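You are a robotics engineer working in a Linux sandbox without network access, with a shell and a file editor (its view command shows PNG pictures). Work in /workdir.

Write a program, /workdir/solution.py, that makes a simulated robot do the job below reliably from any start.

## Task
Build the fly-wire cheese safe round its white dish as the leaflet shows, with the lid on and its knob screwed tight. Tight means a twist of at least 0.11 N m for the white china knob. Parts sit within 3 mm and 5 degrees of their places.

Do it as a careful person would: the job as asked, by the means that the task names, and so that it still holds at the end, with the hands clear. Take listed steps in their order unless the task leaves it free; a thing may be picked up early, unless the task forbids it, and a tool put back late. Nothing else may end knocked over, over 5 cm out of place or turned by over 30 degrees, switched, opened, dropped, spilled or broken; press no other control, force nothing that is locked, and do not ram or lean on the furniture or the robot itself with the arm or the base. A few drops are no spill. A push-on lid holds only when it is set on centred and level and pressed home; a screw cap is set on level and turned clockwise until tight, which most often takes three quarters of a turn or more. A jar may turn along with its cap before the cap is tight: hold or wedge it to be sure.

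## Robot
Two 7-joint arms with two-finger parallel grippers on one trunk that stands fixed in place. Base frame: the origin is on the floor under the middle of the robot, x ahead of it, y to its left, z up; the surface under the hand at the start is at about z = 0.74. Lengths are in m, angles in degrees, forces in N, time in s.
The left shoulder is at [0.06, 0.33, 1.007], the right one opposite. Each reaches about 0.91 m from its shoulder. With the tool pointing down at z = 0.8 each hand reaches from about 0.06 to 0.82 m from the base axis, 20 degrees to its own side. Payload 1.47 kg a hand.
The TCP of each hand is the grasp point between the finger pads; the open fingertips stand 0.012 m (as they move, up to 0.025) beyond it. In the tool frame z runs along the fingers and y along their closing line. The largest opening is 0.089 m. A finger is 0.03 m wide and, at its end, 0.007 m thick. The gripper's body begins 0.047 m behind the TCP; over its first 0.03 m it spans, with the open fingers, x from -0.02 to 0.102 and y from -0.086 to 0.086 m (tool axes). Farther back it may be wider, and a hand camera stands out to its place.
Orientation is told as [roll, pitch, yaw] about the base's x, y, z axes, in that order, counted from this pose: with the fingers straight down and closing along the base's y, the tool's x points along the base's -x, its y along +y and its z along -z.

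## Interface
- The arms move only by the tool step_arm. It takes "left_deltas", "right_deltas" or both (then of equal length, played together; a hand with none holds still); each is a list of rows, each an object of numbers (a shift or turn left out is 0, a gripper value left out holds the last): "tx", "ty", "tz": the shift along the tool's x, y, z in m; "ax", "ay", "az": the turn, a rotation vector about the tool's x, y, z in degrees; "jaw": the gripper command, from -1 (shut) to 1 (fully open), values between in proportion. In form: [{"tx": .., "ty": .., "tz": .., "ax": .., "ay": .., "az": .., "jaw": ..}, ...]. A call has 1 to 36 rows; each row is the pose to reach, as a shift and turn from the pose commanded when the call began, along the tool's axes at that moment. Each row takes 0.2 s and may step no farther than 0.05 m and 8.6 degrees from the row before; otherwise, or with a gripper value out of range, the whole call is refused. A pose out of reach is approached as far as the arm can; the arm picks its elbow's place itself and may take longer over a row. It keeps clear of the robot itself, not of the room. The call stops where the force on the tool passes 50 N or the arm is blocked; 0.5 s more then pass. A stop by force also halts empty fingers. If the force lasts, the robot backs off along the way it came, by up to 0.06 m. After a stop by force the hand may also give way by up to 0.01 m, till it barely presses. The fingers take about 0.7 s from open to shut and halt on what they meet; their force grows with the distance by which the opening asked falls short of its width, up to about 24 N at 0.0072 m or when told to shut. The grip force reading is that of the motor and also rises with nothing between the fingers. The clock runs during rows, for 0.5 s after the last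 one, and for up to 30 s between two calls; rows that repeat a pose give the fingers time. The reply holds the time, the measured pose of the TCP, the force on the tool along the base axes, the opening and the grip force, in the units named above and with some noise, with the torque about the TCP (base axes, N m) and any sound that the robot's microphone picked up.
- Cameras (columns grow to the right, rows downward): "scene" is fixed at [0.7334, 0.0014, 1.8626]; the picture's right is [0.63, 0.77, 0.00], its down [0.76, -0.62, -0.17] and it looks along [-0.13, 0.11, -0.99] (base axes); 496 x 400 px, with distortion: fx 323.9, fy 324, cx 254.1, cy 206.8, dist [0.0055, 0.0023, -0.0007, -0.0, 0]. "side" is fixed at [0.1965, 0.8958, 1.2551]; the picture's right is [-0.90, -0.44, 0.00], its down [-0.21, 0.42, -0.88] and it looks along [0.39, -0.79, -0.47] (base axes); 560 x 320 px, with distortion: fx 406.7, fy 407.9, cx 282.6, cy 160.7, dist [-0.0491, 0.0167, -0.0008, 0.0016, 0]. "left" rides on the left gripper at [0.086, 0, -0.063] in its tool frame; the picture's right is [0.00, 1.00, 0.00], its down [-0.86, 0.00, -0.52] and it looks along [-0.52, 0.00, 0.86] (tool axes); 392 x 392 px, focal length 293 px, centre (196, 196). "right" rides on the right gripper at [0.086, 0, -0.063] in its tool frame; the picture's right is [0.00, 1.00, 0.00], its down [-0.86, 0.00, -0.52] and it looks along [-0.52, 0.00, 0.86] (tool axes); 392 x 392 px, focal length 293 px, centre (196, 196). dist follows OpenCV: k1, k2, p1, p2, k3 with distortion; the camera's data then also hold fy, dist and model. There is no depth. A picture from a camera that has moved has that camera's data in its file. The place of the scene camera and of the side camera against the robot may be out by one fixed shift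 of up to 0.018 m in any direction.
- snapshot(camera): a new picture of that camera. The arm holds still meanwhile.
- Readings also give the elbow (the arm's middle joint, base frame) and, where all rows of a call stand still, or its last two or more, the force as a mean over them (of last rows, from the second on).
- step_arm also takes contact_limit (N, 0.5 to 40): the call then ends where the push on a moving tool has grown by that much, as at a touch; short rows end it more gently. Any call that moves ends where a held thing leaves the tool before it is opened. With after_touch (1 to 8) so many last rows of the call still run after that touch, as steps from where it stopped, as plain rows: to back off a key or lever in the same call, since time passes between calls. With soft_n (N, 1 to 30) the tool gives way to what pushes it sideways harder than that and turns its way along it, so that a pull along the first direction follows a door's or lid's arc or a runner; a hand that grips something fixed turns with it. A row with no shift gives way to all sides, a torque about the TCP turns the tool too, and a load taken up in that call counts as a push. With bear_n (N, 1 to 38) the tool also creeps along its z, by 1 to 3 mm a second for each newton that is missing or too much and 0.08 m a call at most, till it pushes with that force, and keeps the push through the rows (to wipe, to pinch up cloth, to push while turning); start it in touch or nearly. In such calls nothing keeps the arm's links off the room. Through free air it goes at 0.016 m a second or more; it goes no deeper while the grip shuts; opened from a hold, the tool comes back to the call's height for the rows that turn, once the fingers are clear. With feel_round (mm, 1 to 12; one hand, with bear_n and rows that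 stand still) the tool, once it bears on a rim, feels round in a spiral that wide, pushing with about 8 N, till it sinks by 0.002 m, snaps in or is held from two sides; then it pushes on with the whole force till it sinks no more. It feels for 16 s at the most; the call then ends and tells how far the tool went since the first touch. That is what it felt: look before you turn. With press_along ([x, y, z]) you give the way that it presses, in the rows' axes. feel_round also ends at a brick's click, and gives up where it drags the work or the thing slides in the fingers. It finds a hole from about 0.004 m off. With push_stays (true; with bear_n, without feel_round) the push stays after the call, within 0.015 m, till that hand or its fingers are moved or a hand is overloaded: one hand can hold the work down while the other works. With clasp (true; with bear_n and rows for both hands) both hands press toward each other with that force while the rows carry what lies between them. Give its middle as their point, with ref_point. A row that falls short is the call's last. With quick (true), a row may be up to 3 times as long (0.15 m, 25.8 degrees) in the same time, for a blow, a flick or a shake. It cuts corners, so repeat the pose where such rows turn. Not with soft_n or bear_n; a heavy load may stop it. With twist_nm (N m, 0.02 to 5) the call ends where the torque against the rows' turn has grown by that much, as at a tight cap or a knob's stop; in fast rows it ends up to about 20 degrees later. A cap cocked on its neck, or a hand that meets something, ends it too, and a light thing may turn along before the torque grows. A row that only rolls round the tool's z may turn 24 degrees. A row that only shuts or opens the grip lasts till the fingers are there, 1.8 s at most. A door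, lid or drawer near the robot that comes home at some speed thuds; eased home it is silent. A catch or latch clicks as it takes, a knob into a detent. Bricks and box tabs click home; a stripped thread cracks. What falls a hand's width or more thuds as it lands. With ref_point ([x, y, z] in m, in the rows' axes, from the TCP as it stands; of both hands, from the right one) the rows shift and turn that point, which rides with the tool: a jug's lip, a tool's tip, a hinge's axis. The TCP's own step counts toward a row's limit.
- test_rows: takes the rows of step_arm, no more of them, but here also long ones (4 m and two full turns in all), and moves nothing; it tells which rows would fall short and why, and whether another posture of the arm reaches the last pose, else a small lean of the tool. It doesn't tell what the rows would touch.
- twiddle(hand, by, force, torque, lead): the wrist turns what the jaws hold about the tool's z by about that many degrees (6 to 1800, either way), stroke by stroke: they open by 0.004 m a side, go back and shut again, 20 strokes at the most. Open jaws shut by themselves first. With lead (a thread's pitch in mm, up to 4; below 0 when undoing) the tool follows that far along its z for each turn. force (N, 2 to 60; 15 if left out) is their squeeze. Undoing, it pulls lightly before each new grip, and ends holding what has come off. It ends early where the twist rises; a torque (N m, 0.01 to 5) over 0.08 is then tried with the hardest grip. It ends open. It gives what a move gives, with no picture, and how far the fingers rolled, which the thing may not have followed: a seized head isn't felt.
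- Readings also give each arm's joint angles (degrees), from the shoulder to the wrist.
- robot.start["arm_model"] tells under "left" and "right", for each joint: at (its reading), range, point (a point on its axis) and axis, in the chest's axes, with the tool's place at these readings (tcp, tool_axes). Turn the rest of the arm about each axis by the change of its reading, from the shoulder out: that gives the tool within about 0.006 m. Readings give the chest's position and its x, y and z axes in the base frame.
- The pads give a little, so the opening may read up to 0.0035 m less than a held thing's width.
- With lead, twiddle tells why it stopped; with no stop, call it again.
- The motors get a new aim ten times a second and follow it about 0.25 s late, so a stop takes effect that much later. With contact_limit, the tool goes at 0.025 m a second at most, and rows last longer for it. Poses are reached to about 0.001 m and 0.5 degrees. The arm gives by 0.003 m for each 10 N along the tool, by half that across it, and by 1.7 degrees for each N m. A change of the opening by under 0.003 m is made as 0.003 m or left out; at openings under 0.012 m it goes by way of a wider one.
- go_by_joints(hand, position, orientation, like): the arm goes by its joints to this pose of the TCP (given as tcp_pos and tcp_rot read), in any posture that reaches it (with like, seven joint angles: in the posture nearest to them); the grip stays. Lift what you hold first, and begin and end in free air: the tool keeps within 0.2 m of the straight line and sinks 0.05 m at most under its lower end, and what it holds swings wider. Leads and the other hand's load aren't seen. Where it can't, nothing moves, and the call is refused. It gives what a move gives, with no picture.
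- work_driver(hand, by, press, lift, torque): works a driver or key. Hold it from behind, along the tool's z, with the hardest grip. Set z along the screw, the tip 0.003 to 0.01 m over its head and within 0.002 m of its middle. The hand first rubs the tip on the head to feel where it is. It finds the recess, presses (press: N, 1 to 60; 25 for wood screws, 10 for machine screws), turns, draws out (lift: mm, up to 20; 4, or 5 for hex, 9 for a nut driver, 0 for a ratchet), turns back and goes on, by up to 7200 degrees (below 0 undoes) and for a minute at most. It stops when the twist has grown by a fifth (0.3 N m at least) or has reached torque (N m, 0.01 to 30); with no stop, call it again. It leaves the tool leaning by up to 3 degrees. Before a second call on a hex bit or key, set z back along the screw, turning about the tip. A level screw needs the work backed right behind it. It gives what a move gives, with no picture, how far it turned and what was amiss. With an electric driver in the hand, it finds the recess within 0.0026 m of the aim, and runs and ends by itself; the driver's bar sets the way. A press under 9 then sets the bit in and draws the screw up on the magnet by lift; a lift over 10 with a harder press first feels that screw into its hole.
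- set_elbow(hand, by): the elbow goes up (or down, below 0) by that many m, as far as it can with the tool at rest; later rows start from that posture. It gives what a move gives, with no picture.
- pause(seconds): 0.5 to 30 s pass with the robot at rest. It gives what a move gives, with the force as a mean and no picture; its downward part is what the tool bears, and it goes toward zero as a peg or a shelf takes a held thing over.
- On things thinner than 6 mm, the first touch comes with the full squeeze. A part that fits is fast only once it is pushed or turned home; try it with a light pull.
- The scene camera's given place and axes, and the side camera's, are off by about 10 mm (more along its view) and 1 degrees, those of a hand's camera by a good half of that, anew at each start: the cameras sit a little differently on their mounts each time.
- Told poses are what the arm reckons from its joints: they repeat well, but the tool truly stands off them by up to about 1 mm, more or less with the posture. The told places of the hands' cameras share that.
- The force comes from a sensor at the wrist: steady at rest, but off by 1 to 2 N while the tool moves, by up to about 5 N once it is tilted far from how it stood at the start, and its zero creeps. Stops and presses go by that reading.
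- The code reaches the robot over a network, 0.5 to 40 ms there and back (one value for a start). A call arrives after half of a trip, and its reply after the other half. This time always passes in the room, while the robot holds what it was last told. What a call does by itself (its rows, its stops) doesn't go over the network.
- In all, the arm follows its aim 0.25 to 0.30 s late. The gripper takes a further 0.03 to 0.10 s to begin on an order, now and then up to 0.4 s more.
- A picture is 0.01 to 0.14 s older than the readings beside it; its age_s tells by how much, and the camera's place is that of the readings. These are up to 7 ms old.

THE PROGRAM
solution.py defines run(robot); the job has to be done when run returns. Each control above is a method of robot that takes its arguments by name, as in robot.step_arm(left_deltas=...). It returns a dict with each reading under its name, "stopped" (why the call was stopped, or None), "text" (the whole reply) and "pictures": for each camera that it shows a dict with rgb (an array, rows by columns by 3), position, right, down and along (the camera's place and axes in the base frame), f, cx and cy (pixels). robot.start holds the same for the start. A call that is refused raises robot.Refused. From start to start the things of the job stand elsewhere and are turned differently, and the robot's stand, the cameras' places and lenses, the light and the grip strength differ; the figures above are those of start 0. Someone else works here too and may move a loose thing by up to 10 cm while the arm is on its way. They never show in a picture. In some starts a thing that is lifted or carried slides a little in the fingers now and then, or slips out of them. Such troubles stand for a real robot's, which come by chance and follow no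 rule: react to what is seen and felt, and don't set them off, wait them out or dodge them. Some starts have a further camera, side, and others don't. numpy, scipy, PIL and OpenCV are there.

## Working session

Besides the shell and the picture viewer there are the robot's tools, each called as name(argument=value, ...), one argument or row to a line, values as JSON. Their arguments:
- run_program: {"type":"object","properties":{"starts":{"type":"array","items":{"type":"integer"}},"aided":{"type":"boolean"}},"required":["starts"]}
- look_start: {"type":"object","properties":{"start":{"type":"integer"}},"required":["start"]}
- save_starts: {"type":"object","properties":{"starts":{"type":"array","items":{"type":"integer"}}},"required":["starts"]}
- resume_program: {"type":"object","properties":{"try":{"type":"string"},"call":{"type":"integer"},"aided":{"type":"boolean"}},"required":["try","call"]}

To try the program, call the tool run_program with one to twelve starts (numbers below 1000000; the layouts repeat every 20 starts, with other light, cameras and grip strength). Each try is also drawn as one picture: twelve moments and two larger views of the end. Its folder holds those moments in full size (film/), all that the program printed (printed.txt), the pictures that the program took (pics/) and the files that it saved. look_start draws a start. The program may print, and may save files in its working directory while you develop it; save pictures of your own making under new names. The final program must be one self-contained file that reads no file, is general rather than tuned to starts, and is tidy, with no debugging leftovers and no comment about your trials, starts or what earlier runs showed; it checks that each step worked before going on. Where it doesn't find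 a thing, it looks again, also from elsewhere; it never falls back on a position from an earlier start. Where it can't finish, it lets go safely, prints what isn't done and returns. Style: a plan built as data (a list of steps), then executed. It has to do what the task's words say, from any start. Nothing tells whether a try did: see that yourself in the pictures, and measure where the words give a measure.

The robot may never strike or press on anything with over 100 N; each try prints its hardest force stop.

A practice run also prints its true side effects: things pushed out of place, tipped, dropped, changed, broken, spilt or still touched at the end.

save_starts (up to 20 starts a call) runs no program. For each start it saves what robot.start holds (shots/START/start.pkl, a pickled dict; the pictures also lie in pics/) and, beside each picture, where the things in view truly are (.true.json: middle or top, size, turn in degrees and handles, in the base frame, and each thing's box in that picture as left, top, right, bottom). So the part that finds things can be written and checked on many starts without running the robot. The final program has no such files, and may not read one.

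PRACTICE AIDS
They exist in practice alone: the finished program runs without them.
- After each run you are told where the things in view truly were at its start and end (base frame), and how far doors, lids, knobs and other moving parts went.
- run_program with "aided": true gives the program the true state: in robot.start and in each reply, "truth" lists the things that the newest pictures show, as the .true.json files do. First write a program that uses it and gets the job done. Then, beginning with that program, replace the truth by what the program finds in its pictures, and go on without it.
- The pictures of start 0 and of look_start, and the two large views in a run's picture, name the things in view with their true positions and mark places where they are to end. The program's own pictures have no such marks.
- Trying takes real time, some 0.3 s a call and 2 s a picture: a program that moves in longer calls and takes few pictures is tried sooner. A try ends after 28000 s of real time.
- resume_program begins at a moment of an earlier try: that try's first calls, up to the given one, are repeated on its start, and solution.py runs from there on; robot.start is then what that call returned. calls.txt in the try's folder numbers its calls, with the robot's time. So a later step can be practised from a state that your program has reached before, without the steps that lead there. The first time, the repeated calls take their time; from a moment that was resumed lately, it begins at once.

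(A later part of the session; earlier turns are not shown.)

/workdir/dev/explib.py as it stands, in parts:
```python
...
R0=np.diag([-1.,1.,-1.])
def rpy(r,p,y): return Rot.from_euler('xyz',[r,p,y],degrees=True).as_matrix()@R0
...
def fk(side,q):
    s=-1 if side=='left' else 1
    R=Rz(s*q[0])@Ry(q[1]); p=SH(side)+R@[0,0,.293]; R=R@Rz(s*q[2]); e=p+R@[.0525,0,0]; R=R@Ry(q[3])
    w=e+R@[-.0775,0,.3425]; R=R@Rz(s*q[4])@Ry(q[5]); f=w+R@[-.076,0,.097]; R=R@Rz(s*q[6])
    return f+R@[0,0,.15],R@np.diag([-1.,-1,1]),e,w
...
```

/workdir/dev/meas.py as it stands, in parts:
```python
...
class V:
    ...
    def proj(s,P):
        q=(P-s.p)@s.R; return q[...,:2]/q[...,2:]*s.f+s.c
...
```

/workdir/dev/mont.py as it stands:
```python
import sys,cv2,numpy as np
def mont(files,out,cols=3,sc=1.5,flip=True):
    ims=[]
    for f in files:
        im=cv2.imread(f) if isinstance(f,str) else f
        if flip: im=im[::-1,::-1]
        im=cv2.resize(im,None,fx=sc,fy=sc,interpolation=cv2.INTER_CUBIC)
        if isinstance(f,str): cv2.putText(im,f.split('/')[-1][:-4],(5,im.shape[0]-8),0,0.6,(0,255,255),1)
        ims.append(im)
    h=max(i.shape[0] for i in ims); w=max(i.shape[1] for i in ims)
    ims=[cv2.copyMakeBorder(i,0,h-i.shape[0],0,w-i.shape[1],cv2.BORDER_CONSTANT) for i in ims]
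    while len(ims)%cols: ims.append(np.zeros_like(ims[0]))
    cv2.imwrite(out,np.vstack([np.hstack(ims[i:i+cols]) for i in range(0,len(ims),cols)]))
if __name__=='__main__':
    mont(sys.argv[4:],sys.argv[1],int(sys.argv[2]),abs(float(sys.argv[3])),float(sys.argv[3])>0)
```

View /workdir/pics/a.png

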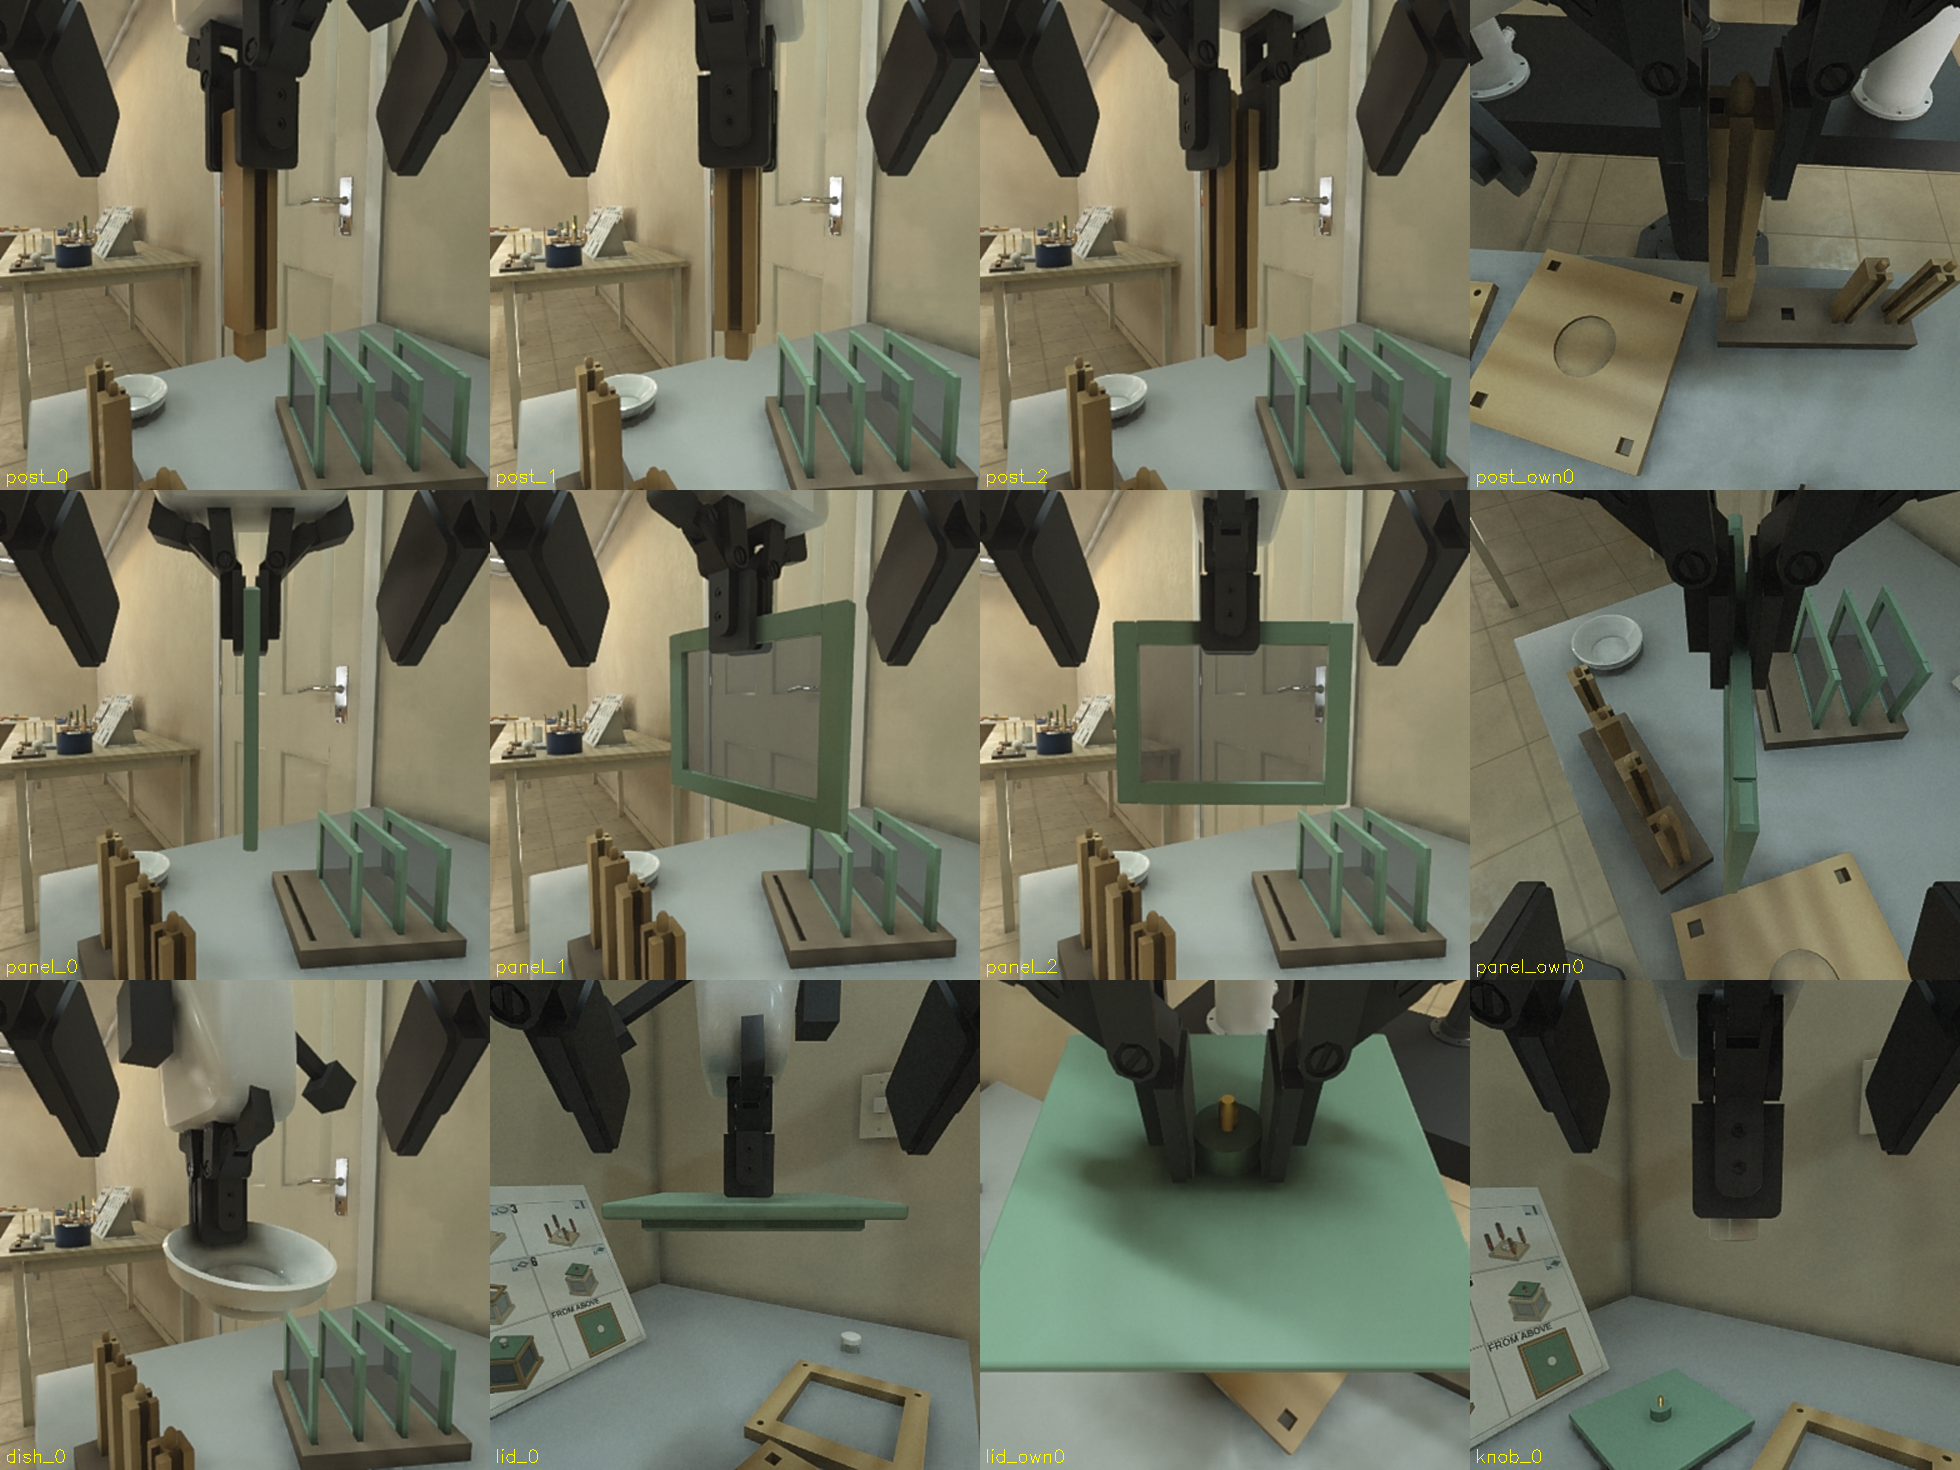

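```bash
cd /workdir/dev; cat > m4.py <<'E'
from meas import *
from mont import mont
cal={'right':np.r_[0.001448,0.000118,-0.0121,np.radians([-0.5964,-0.046,0.0662])],'left':np.r_[0.00846,0.00137,-0.02634,np.radians([0.3155,0.114,-0.129])]}
def load(n): v=V('/workdir/runs/'+n+'.pkl'); return v.cal(cal[v.side])
def ortho(v,c,u,w,hu,hw,res=0.0001,grid=0.005):
    a=np.arange(-hu,hu,res); b=np.arange(-hw,hw,res); A,B=np.meshgrid(a,-b)
    P=np.array(c)+A[...,None]*np.array(u)+B[...,None]*np.array(w); X=v.proj(P).astype(np.float32)
    im=cv2.remap(v.rgb[:,:,::-1],X[...,0],X[...,1],cv2.INTER_CUBIC); im=(255*(im/255.)**0.7).astype(np.uint8)
    for x in np.arange(-int(hu/grid),int(hu/grid)+1):
        for y in np.arange(-int(hw/grid),int(hw/grid)+1):
            cv2.circle(im,(int((hu+x*grid)/res),int((hw-y*grid)/res)),2 if x==0 or y==0 else 1,(0,0,255),-1)
    return im
if __name__=='__main__':
    ims=[]
    v=load('005_start3/post_1'); d=np.array([np.cos(np.radians(48)),np.sin(np.radians(48)),0]); u=np.array([d[1],-d[0],0]); c=np.array([0.5,0.08,1.05-0.865+0.762])
    ims.append(ortho(v,c-d*0.01,u,[0,0,1],0.025,0.025))
    v=load('004_start3/posts4'); u=np.array([np.cos(np.radians(3)),np.sin(np.radians(3)),0]); w=np.array([-u[1],u[0],0])
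    ims.append(ortho(v,[0.4545,0.1472,0.8645],u,w,0.025,0.025))
    v=load('005_start3/post_own0'); ims.append(ortho(v,[0.5,0.08,1.051],u,w,0.025,0.025))
    v=load('005_start3/pg0'); ims.append(ortho(v,[0.4545,0.1472,0.866],u,w,0.025,0.025))
    v=load('004_start3/dish1'); d=v.p-[0.5022,0.3942,0]; d[2]=0; d/=np.linalg.norm(d); u=np.array([-d[1],d[0],0])
    ims.append(ortho(v,[0.5022,0.3942,0.7382+0.015],u,[0,0,1],0.05,0.025)[:,:500]); 
    v=load('005_start3/lid_0'); d=np.array([np.cos(np.radians(120)),np.sin(np.radians(120)),0]); u=np.array([-d[1],d[0],0])
    ims.append(ortho(v,np.array([0.55,-0.08,1.03-0.7795+0.745])+d*0.059+u*0.06,u,[0,0,1],0.025,0.025))
    ims.append(ortho(v,np.array([0.55,-0.08,1.03-0.7795+0.745])+d*0.059-u*0.06,u,[0,0,1],0.025,0.025))
    v=load('005_start3/dish_1'); ims.append(cv2.resize(v.rgb[::-1,::-1,::-1][160:290,120:290],None,fx=3,fy=3,interpolation=cv2.INTER_CUBIC))
    mont(ims,'../pics/a.png',4,1,flip=False)
E
python3 m4.py
```

```text
(no output)
```

View /workdir/pics/a.png

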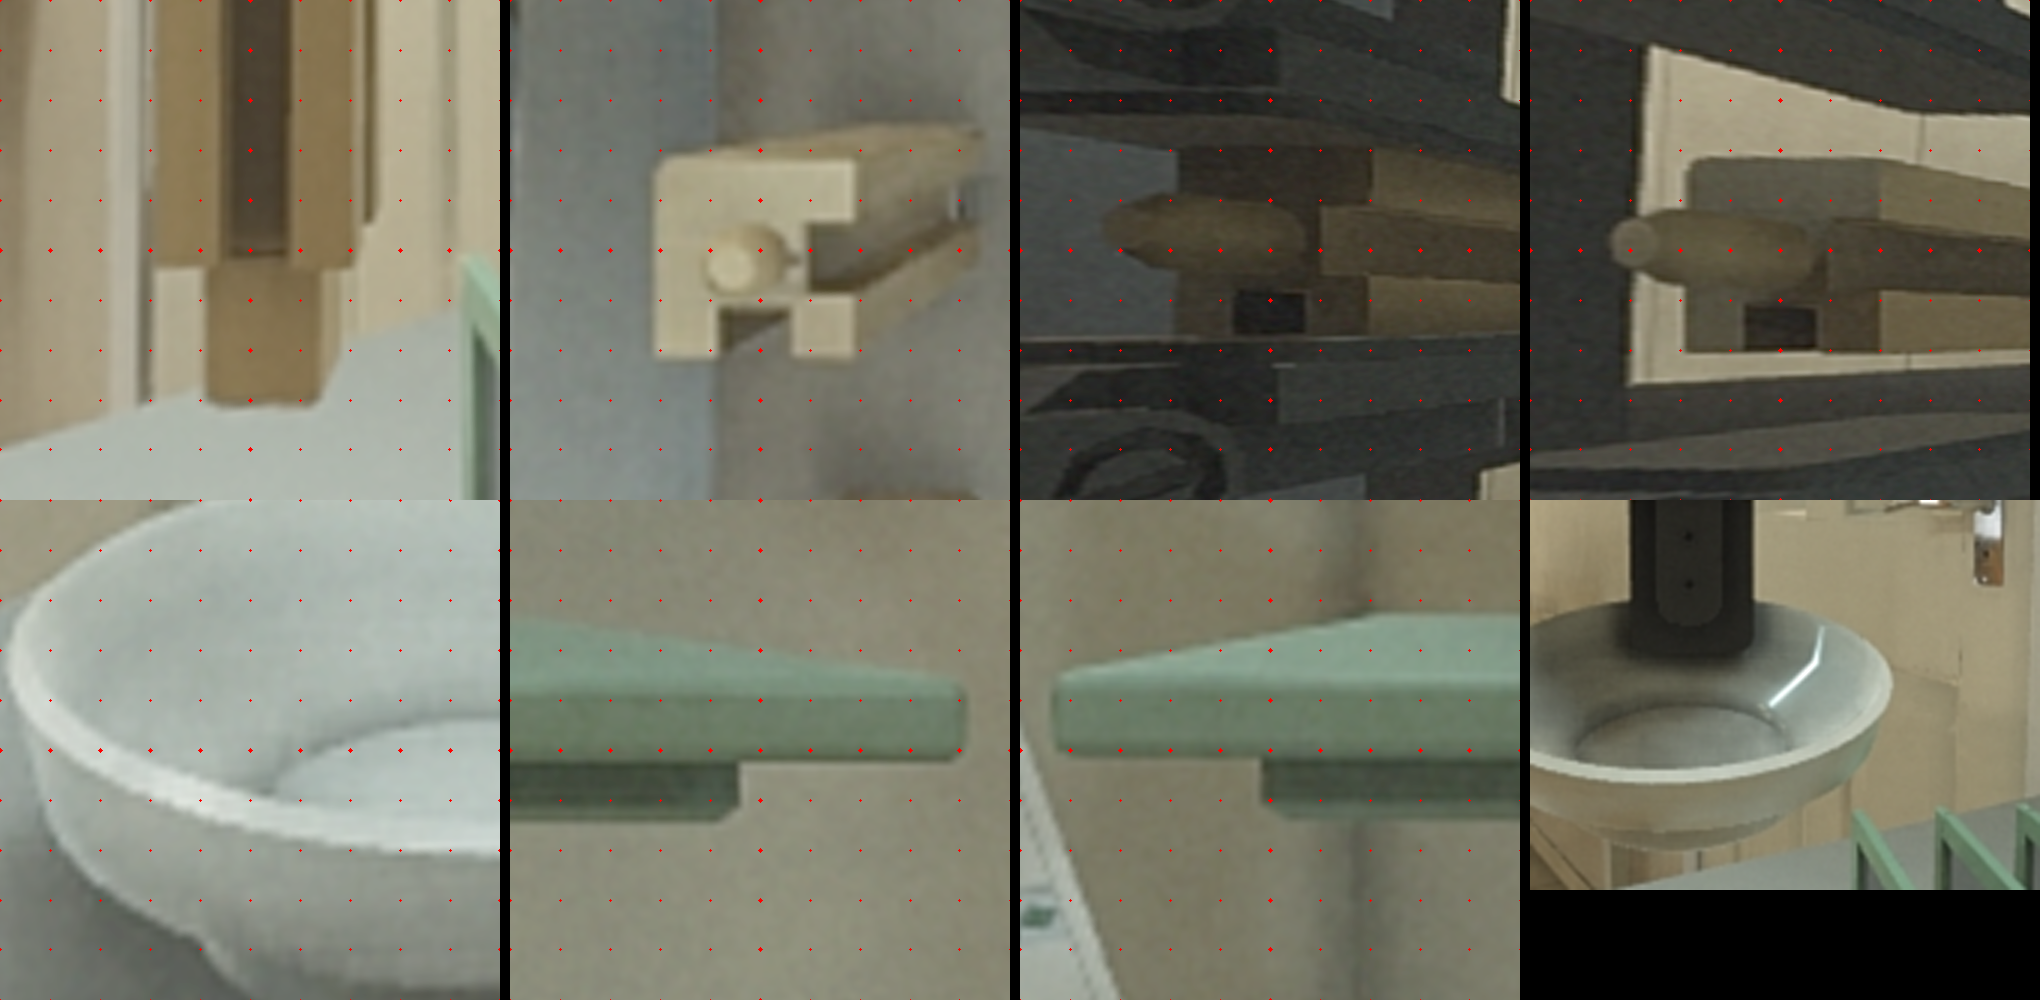

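```bash
cd /workdir/dev; cat > m5.py <<'E'
from meas import *
from explib import rpy,fk
import glob
def T(R,p): M=np.eye(4); M[:3,:3]=R; M[:3,3]=p; return M
for side in('left','right'):
    out=[]
    for f in sorted(glob.glob('/workdir/runs/00[45]*/*.pkl')):
        v=V(f)
        if v.side!=side: continue
        l=v.r['last']; M=np.linalg.inv(T(rpy(*l[side+'_tcp_rot']),l[side+'_tcp_pos']))@T(v.R0,v.p0)
        out.append(np.r_[M[:3,3]*1000,Rot.from_matrix(M[:3,:3]).as_euler('xyz',degrees=True)])
    out=np.array(out); print(side,np.median(out,0),out.std(0),np.median(np.abs(out-np.median(out,0)),0))
for s in range(8):
    st=pickle.load(open(f'/workdir/shots/{s}/start.pkl','rb'))
    for side in('left','right'):
        p=st['pictures'][side]; m=st['arm_model'][side]
        M=np.linalg.inv(T(np.array(m['tool_axes']).T,np.array(m['tcp'])+[0,0,1.007]))@T(np.array([p['right'],p['down'],p['along']]).T,p['position'])
        print(s,side,M[:3,3]*1000,Rot.from_matrix(M[:3,:3]).as_euler('xyz',degrees=True))
from mont import mont
ims=[]
for f in('004_start3/knob0','005_start3/kg0','004_start3/dish0'):
    im=cv2.imread('/workdir/runs/'+f+'.png')[230:,:]; ims.append((255*(im/255.)**0.5).astype(np.uint8))
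mont(ims,'../pics/a.png',1,3)
E
python3 m5.py
```

```text
left [ 79.0818  -0.3087 -51.0427 -31.1501   0.0051  89.9853] [1.502  1.4443 0.582  0.0855 0.0273 0.1149] [1.1782 1.3421 0.1444 0.0187 0.0184 0.0188]
right [ 86.244    0.1301 -62.6366 -31.1505  -0.0007  89.9923] [0.6242 3.0128 0.5533 0.0556 0.3895 0.6527] [0.2278 0.2525 0.1041 0.0438 0.0369 0.0259]
0 left [ 88.1313   0.6664 -62.1966] [-31.1169   0.0629  90.0436]
0 right [ 86.3875   0.2827 -62.7173] [-31.1065   0.0635  90.0509]
1 left [ 87.8881  -1.5711 -62.4174] [-31.1478   0.0814  90.0876]
1 right [ 86.6124   0.0591 -62.6213] [-31.138    0.0925  90.0792]
2 left [ 86.6294   1.5001 -62.657 ] [-31.0848  -0.0046  90.0169]
2 right [ 85.7873   0.3092 -62.8173] [-31.0987   0.0219  90.0326]
3 left [ 78.8524   1.8505 -51.0717] [-31.1569  -0.0004  89.978 ]
3 right [ 85.8072   0.1255 -62.7913] [-31.165    0.0007  89.9876]
4 left [ 84.7762  -1.4593 -62.1335] [-31.1698   0.0187  90.0454]
4 right [ 85.9435  -0.4399 -62.3776] [-31.1952  -0.0047  90.0476]
5 left [ 85.5334   2.1381 -62.3341] [-31.1176   0.0051  90.0604]
5 right [ 85.8312   0.0743 -62.3571] [-31.1054   0.003   90.0477]
6 left [ 85.1195  -1.2364 -62.4747] [-31.0684   0.0229  89.9787]
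6 right [ 86.1876  -0.3655 -62.6172] [-31.0781   0.0154  89.9696]
7 left [ 88.5313   0.201  -62.2973] [-31.1395  -0.0599  90.005 ]
7 right [ 86.3752   0.5516 -62.2348] [-31.1315  -0.0658  89.994 ]
```

View /workdir/pics/a.png

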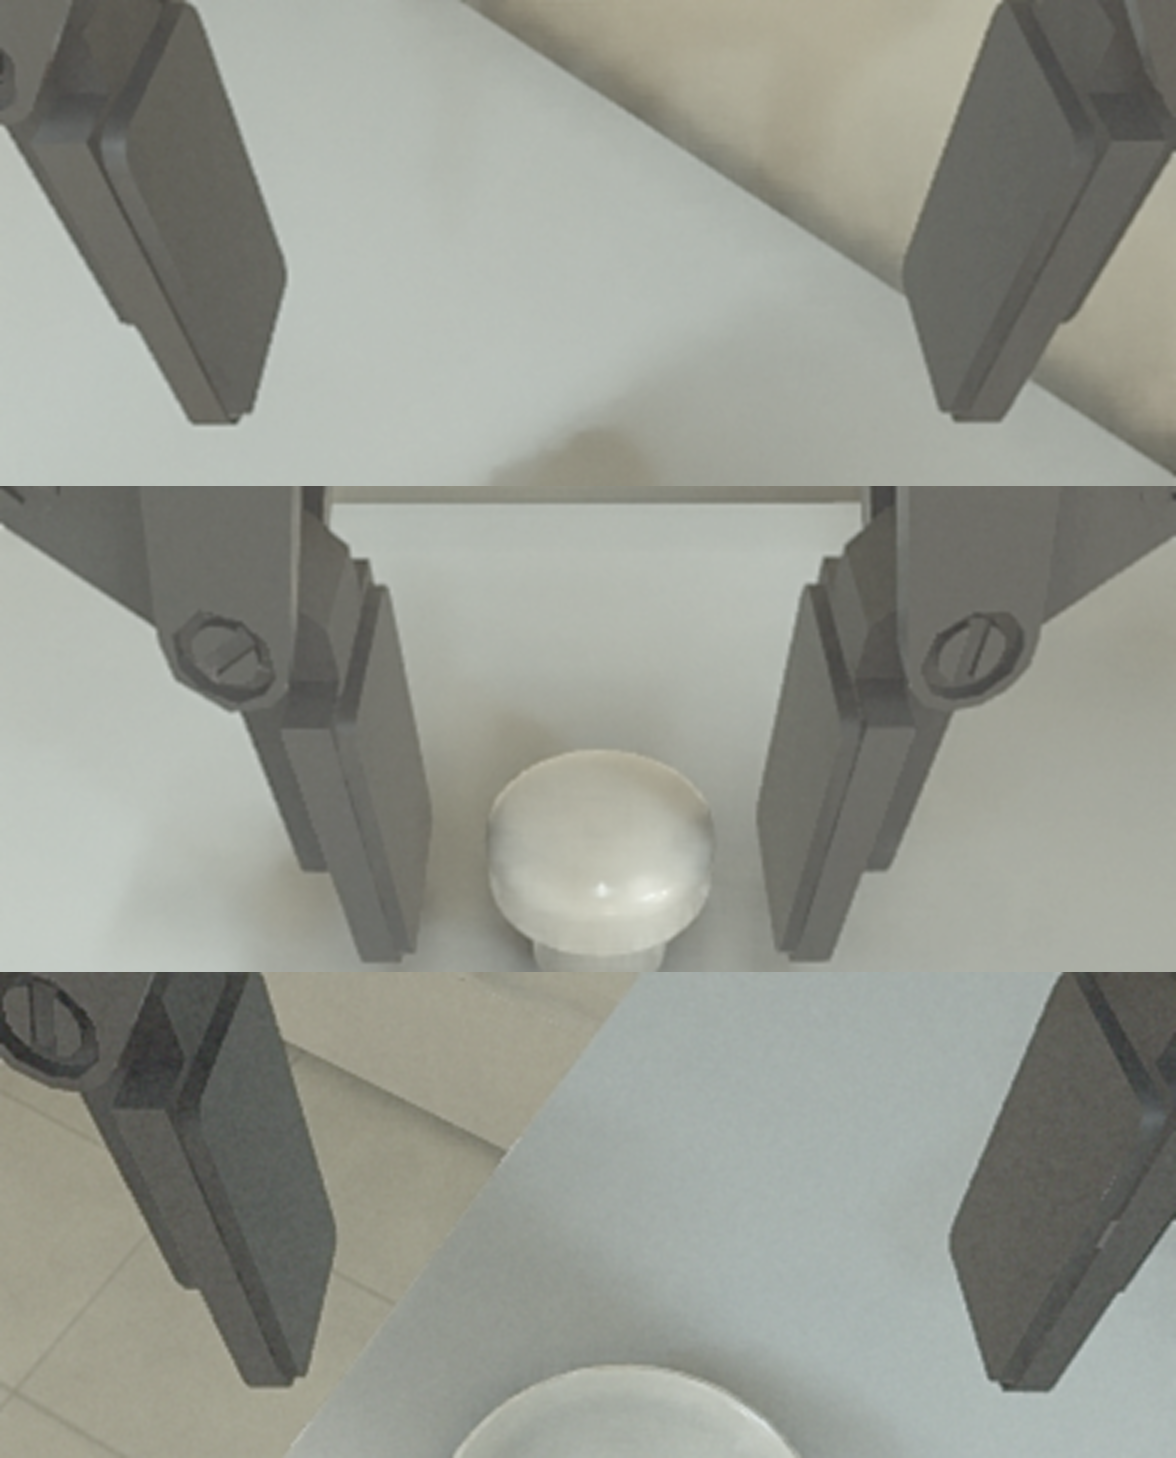

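```bash
cd /workdir/dev; cat > m6.py <<'E'
from meas import *
from explib import rpy,fk
import glob
for run in('004','005'):
  for side in('left','right'):
    A=[];b=[];N=[];Q=[]
    for f in sorted(glob.glob(f'/workdir/runs/{run}*/*.pkl')):
        v=V(f)
        if v.side!=side or 'knob_1' in f: continue
        l=v.r['last']; R=v.R0@Rot.from_euler('xyz',[-31.15,0,90],degrees=True).as_matrix().T
        A.append(np.hstack([R,np.eye(3)])); b.append(v.p0-l[side+'_tcp_pos']); N.append(f.split('/')[-1]); Q.append(v.p0-fk(side,l[side+'_joint angles'])[0])
    A=np.vstack(A);b=np.concatenate(b)
    x=least_squares(lambda x:A@x-b,np.zeros(6),loss='soft_l1',f_scale=1e-4).x; r=(A@x-b).reshape(-1,3)*1000
    print(run,side,x*1000,np.median(np.abs(r),0),r.std(0))
    if run=='004': print(np.round(r.T,1))
E
python3 m6.py
```

```text
004 left [ 79.3686   0.0387 -51.719    0.5415   1.8071  -0.7778] [0.1213 0.0824 0.0821] [0.2053 0.1351 0.1089]
[[-0.1  0.1  0.1 -0.  -0.5 -0.1 -0.4 -0.3  0.1  0.  -0.1 -0.2 -0.1  0.3  0.3  0.2  0.1  0.1]
 [-0.1 -0.   0.1  0.3  0.2 -0.2  0.1  0.3  0.  -0.   0.1 -0.1 -0.1 -0.1  0.  -0.  -0.1 -0.1]
 [-0.  -0.1  0.  -0.2  0.2  0.2 -0.1 -0.2 -0.  -0.   0.1 -0.1  0.1  0.1  0.1  0.  -0.1  0. ]]
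004 right [ 86.1482  -0.1008 -63.1011   0.3833   0.2666  -0.4438] [0.1254 0.0604 0.1098] [0.1599 0.0946 0.1265]
[[ 0.2 -0.1 -0.  -0.3 -0.1  0.1 -0.2  0.   0.1 -0.1 -0.2 -0.   0.3 -0.   0.2 -0.   0.3 -0.1  0.2]
 [-0.1  0.1  0.  -0.  -0.1 -0.   0.1  0.1  0.   0.   0.1 -0.1 -0.1  0.  -0.1 -0.   0.2 -0.2 -0. ]
 [-0.2  0.   0.1 -0.1  0.2  0.  -0.2  0.1  0.1  0.2  0.   0.1 -0.  -0.1  0.1 -0.2  0.  -0.1 -0.2]]
005 left [ 79.3787   0.0952 -51.2604   0.5576   1.7929  -0.2764] [0.1537 0.1329 0.1053] [0.1722 0.1553 0.1509]
005 right [ 85.6144   0.0815 -64.2255   0.474    0.6027  -1.5124] [0.0875 0.0445 0.1731] [3.9467 3.5649 0.2482]
```

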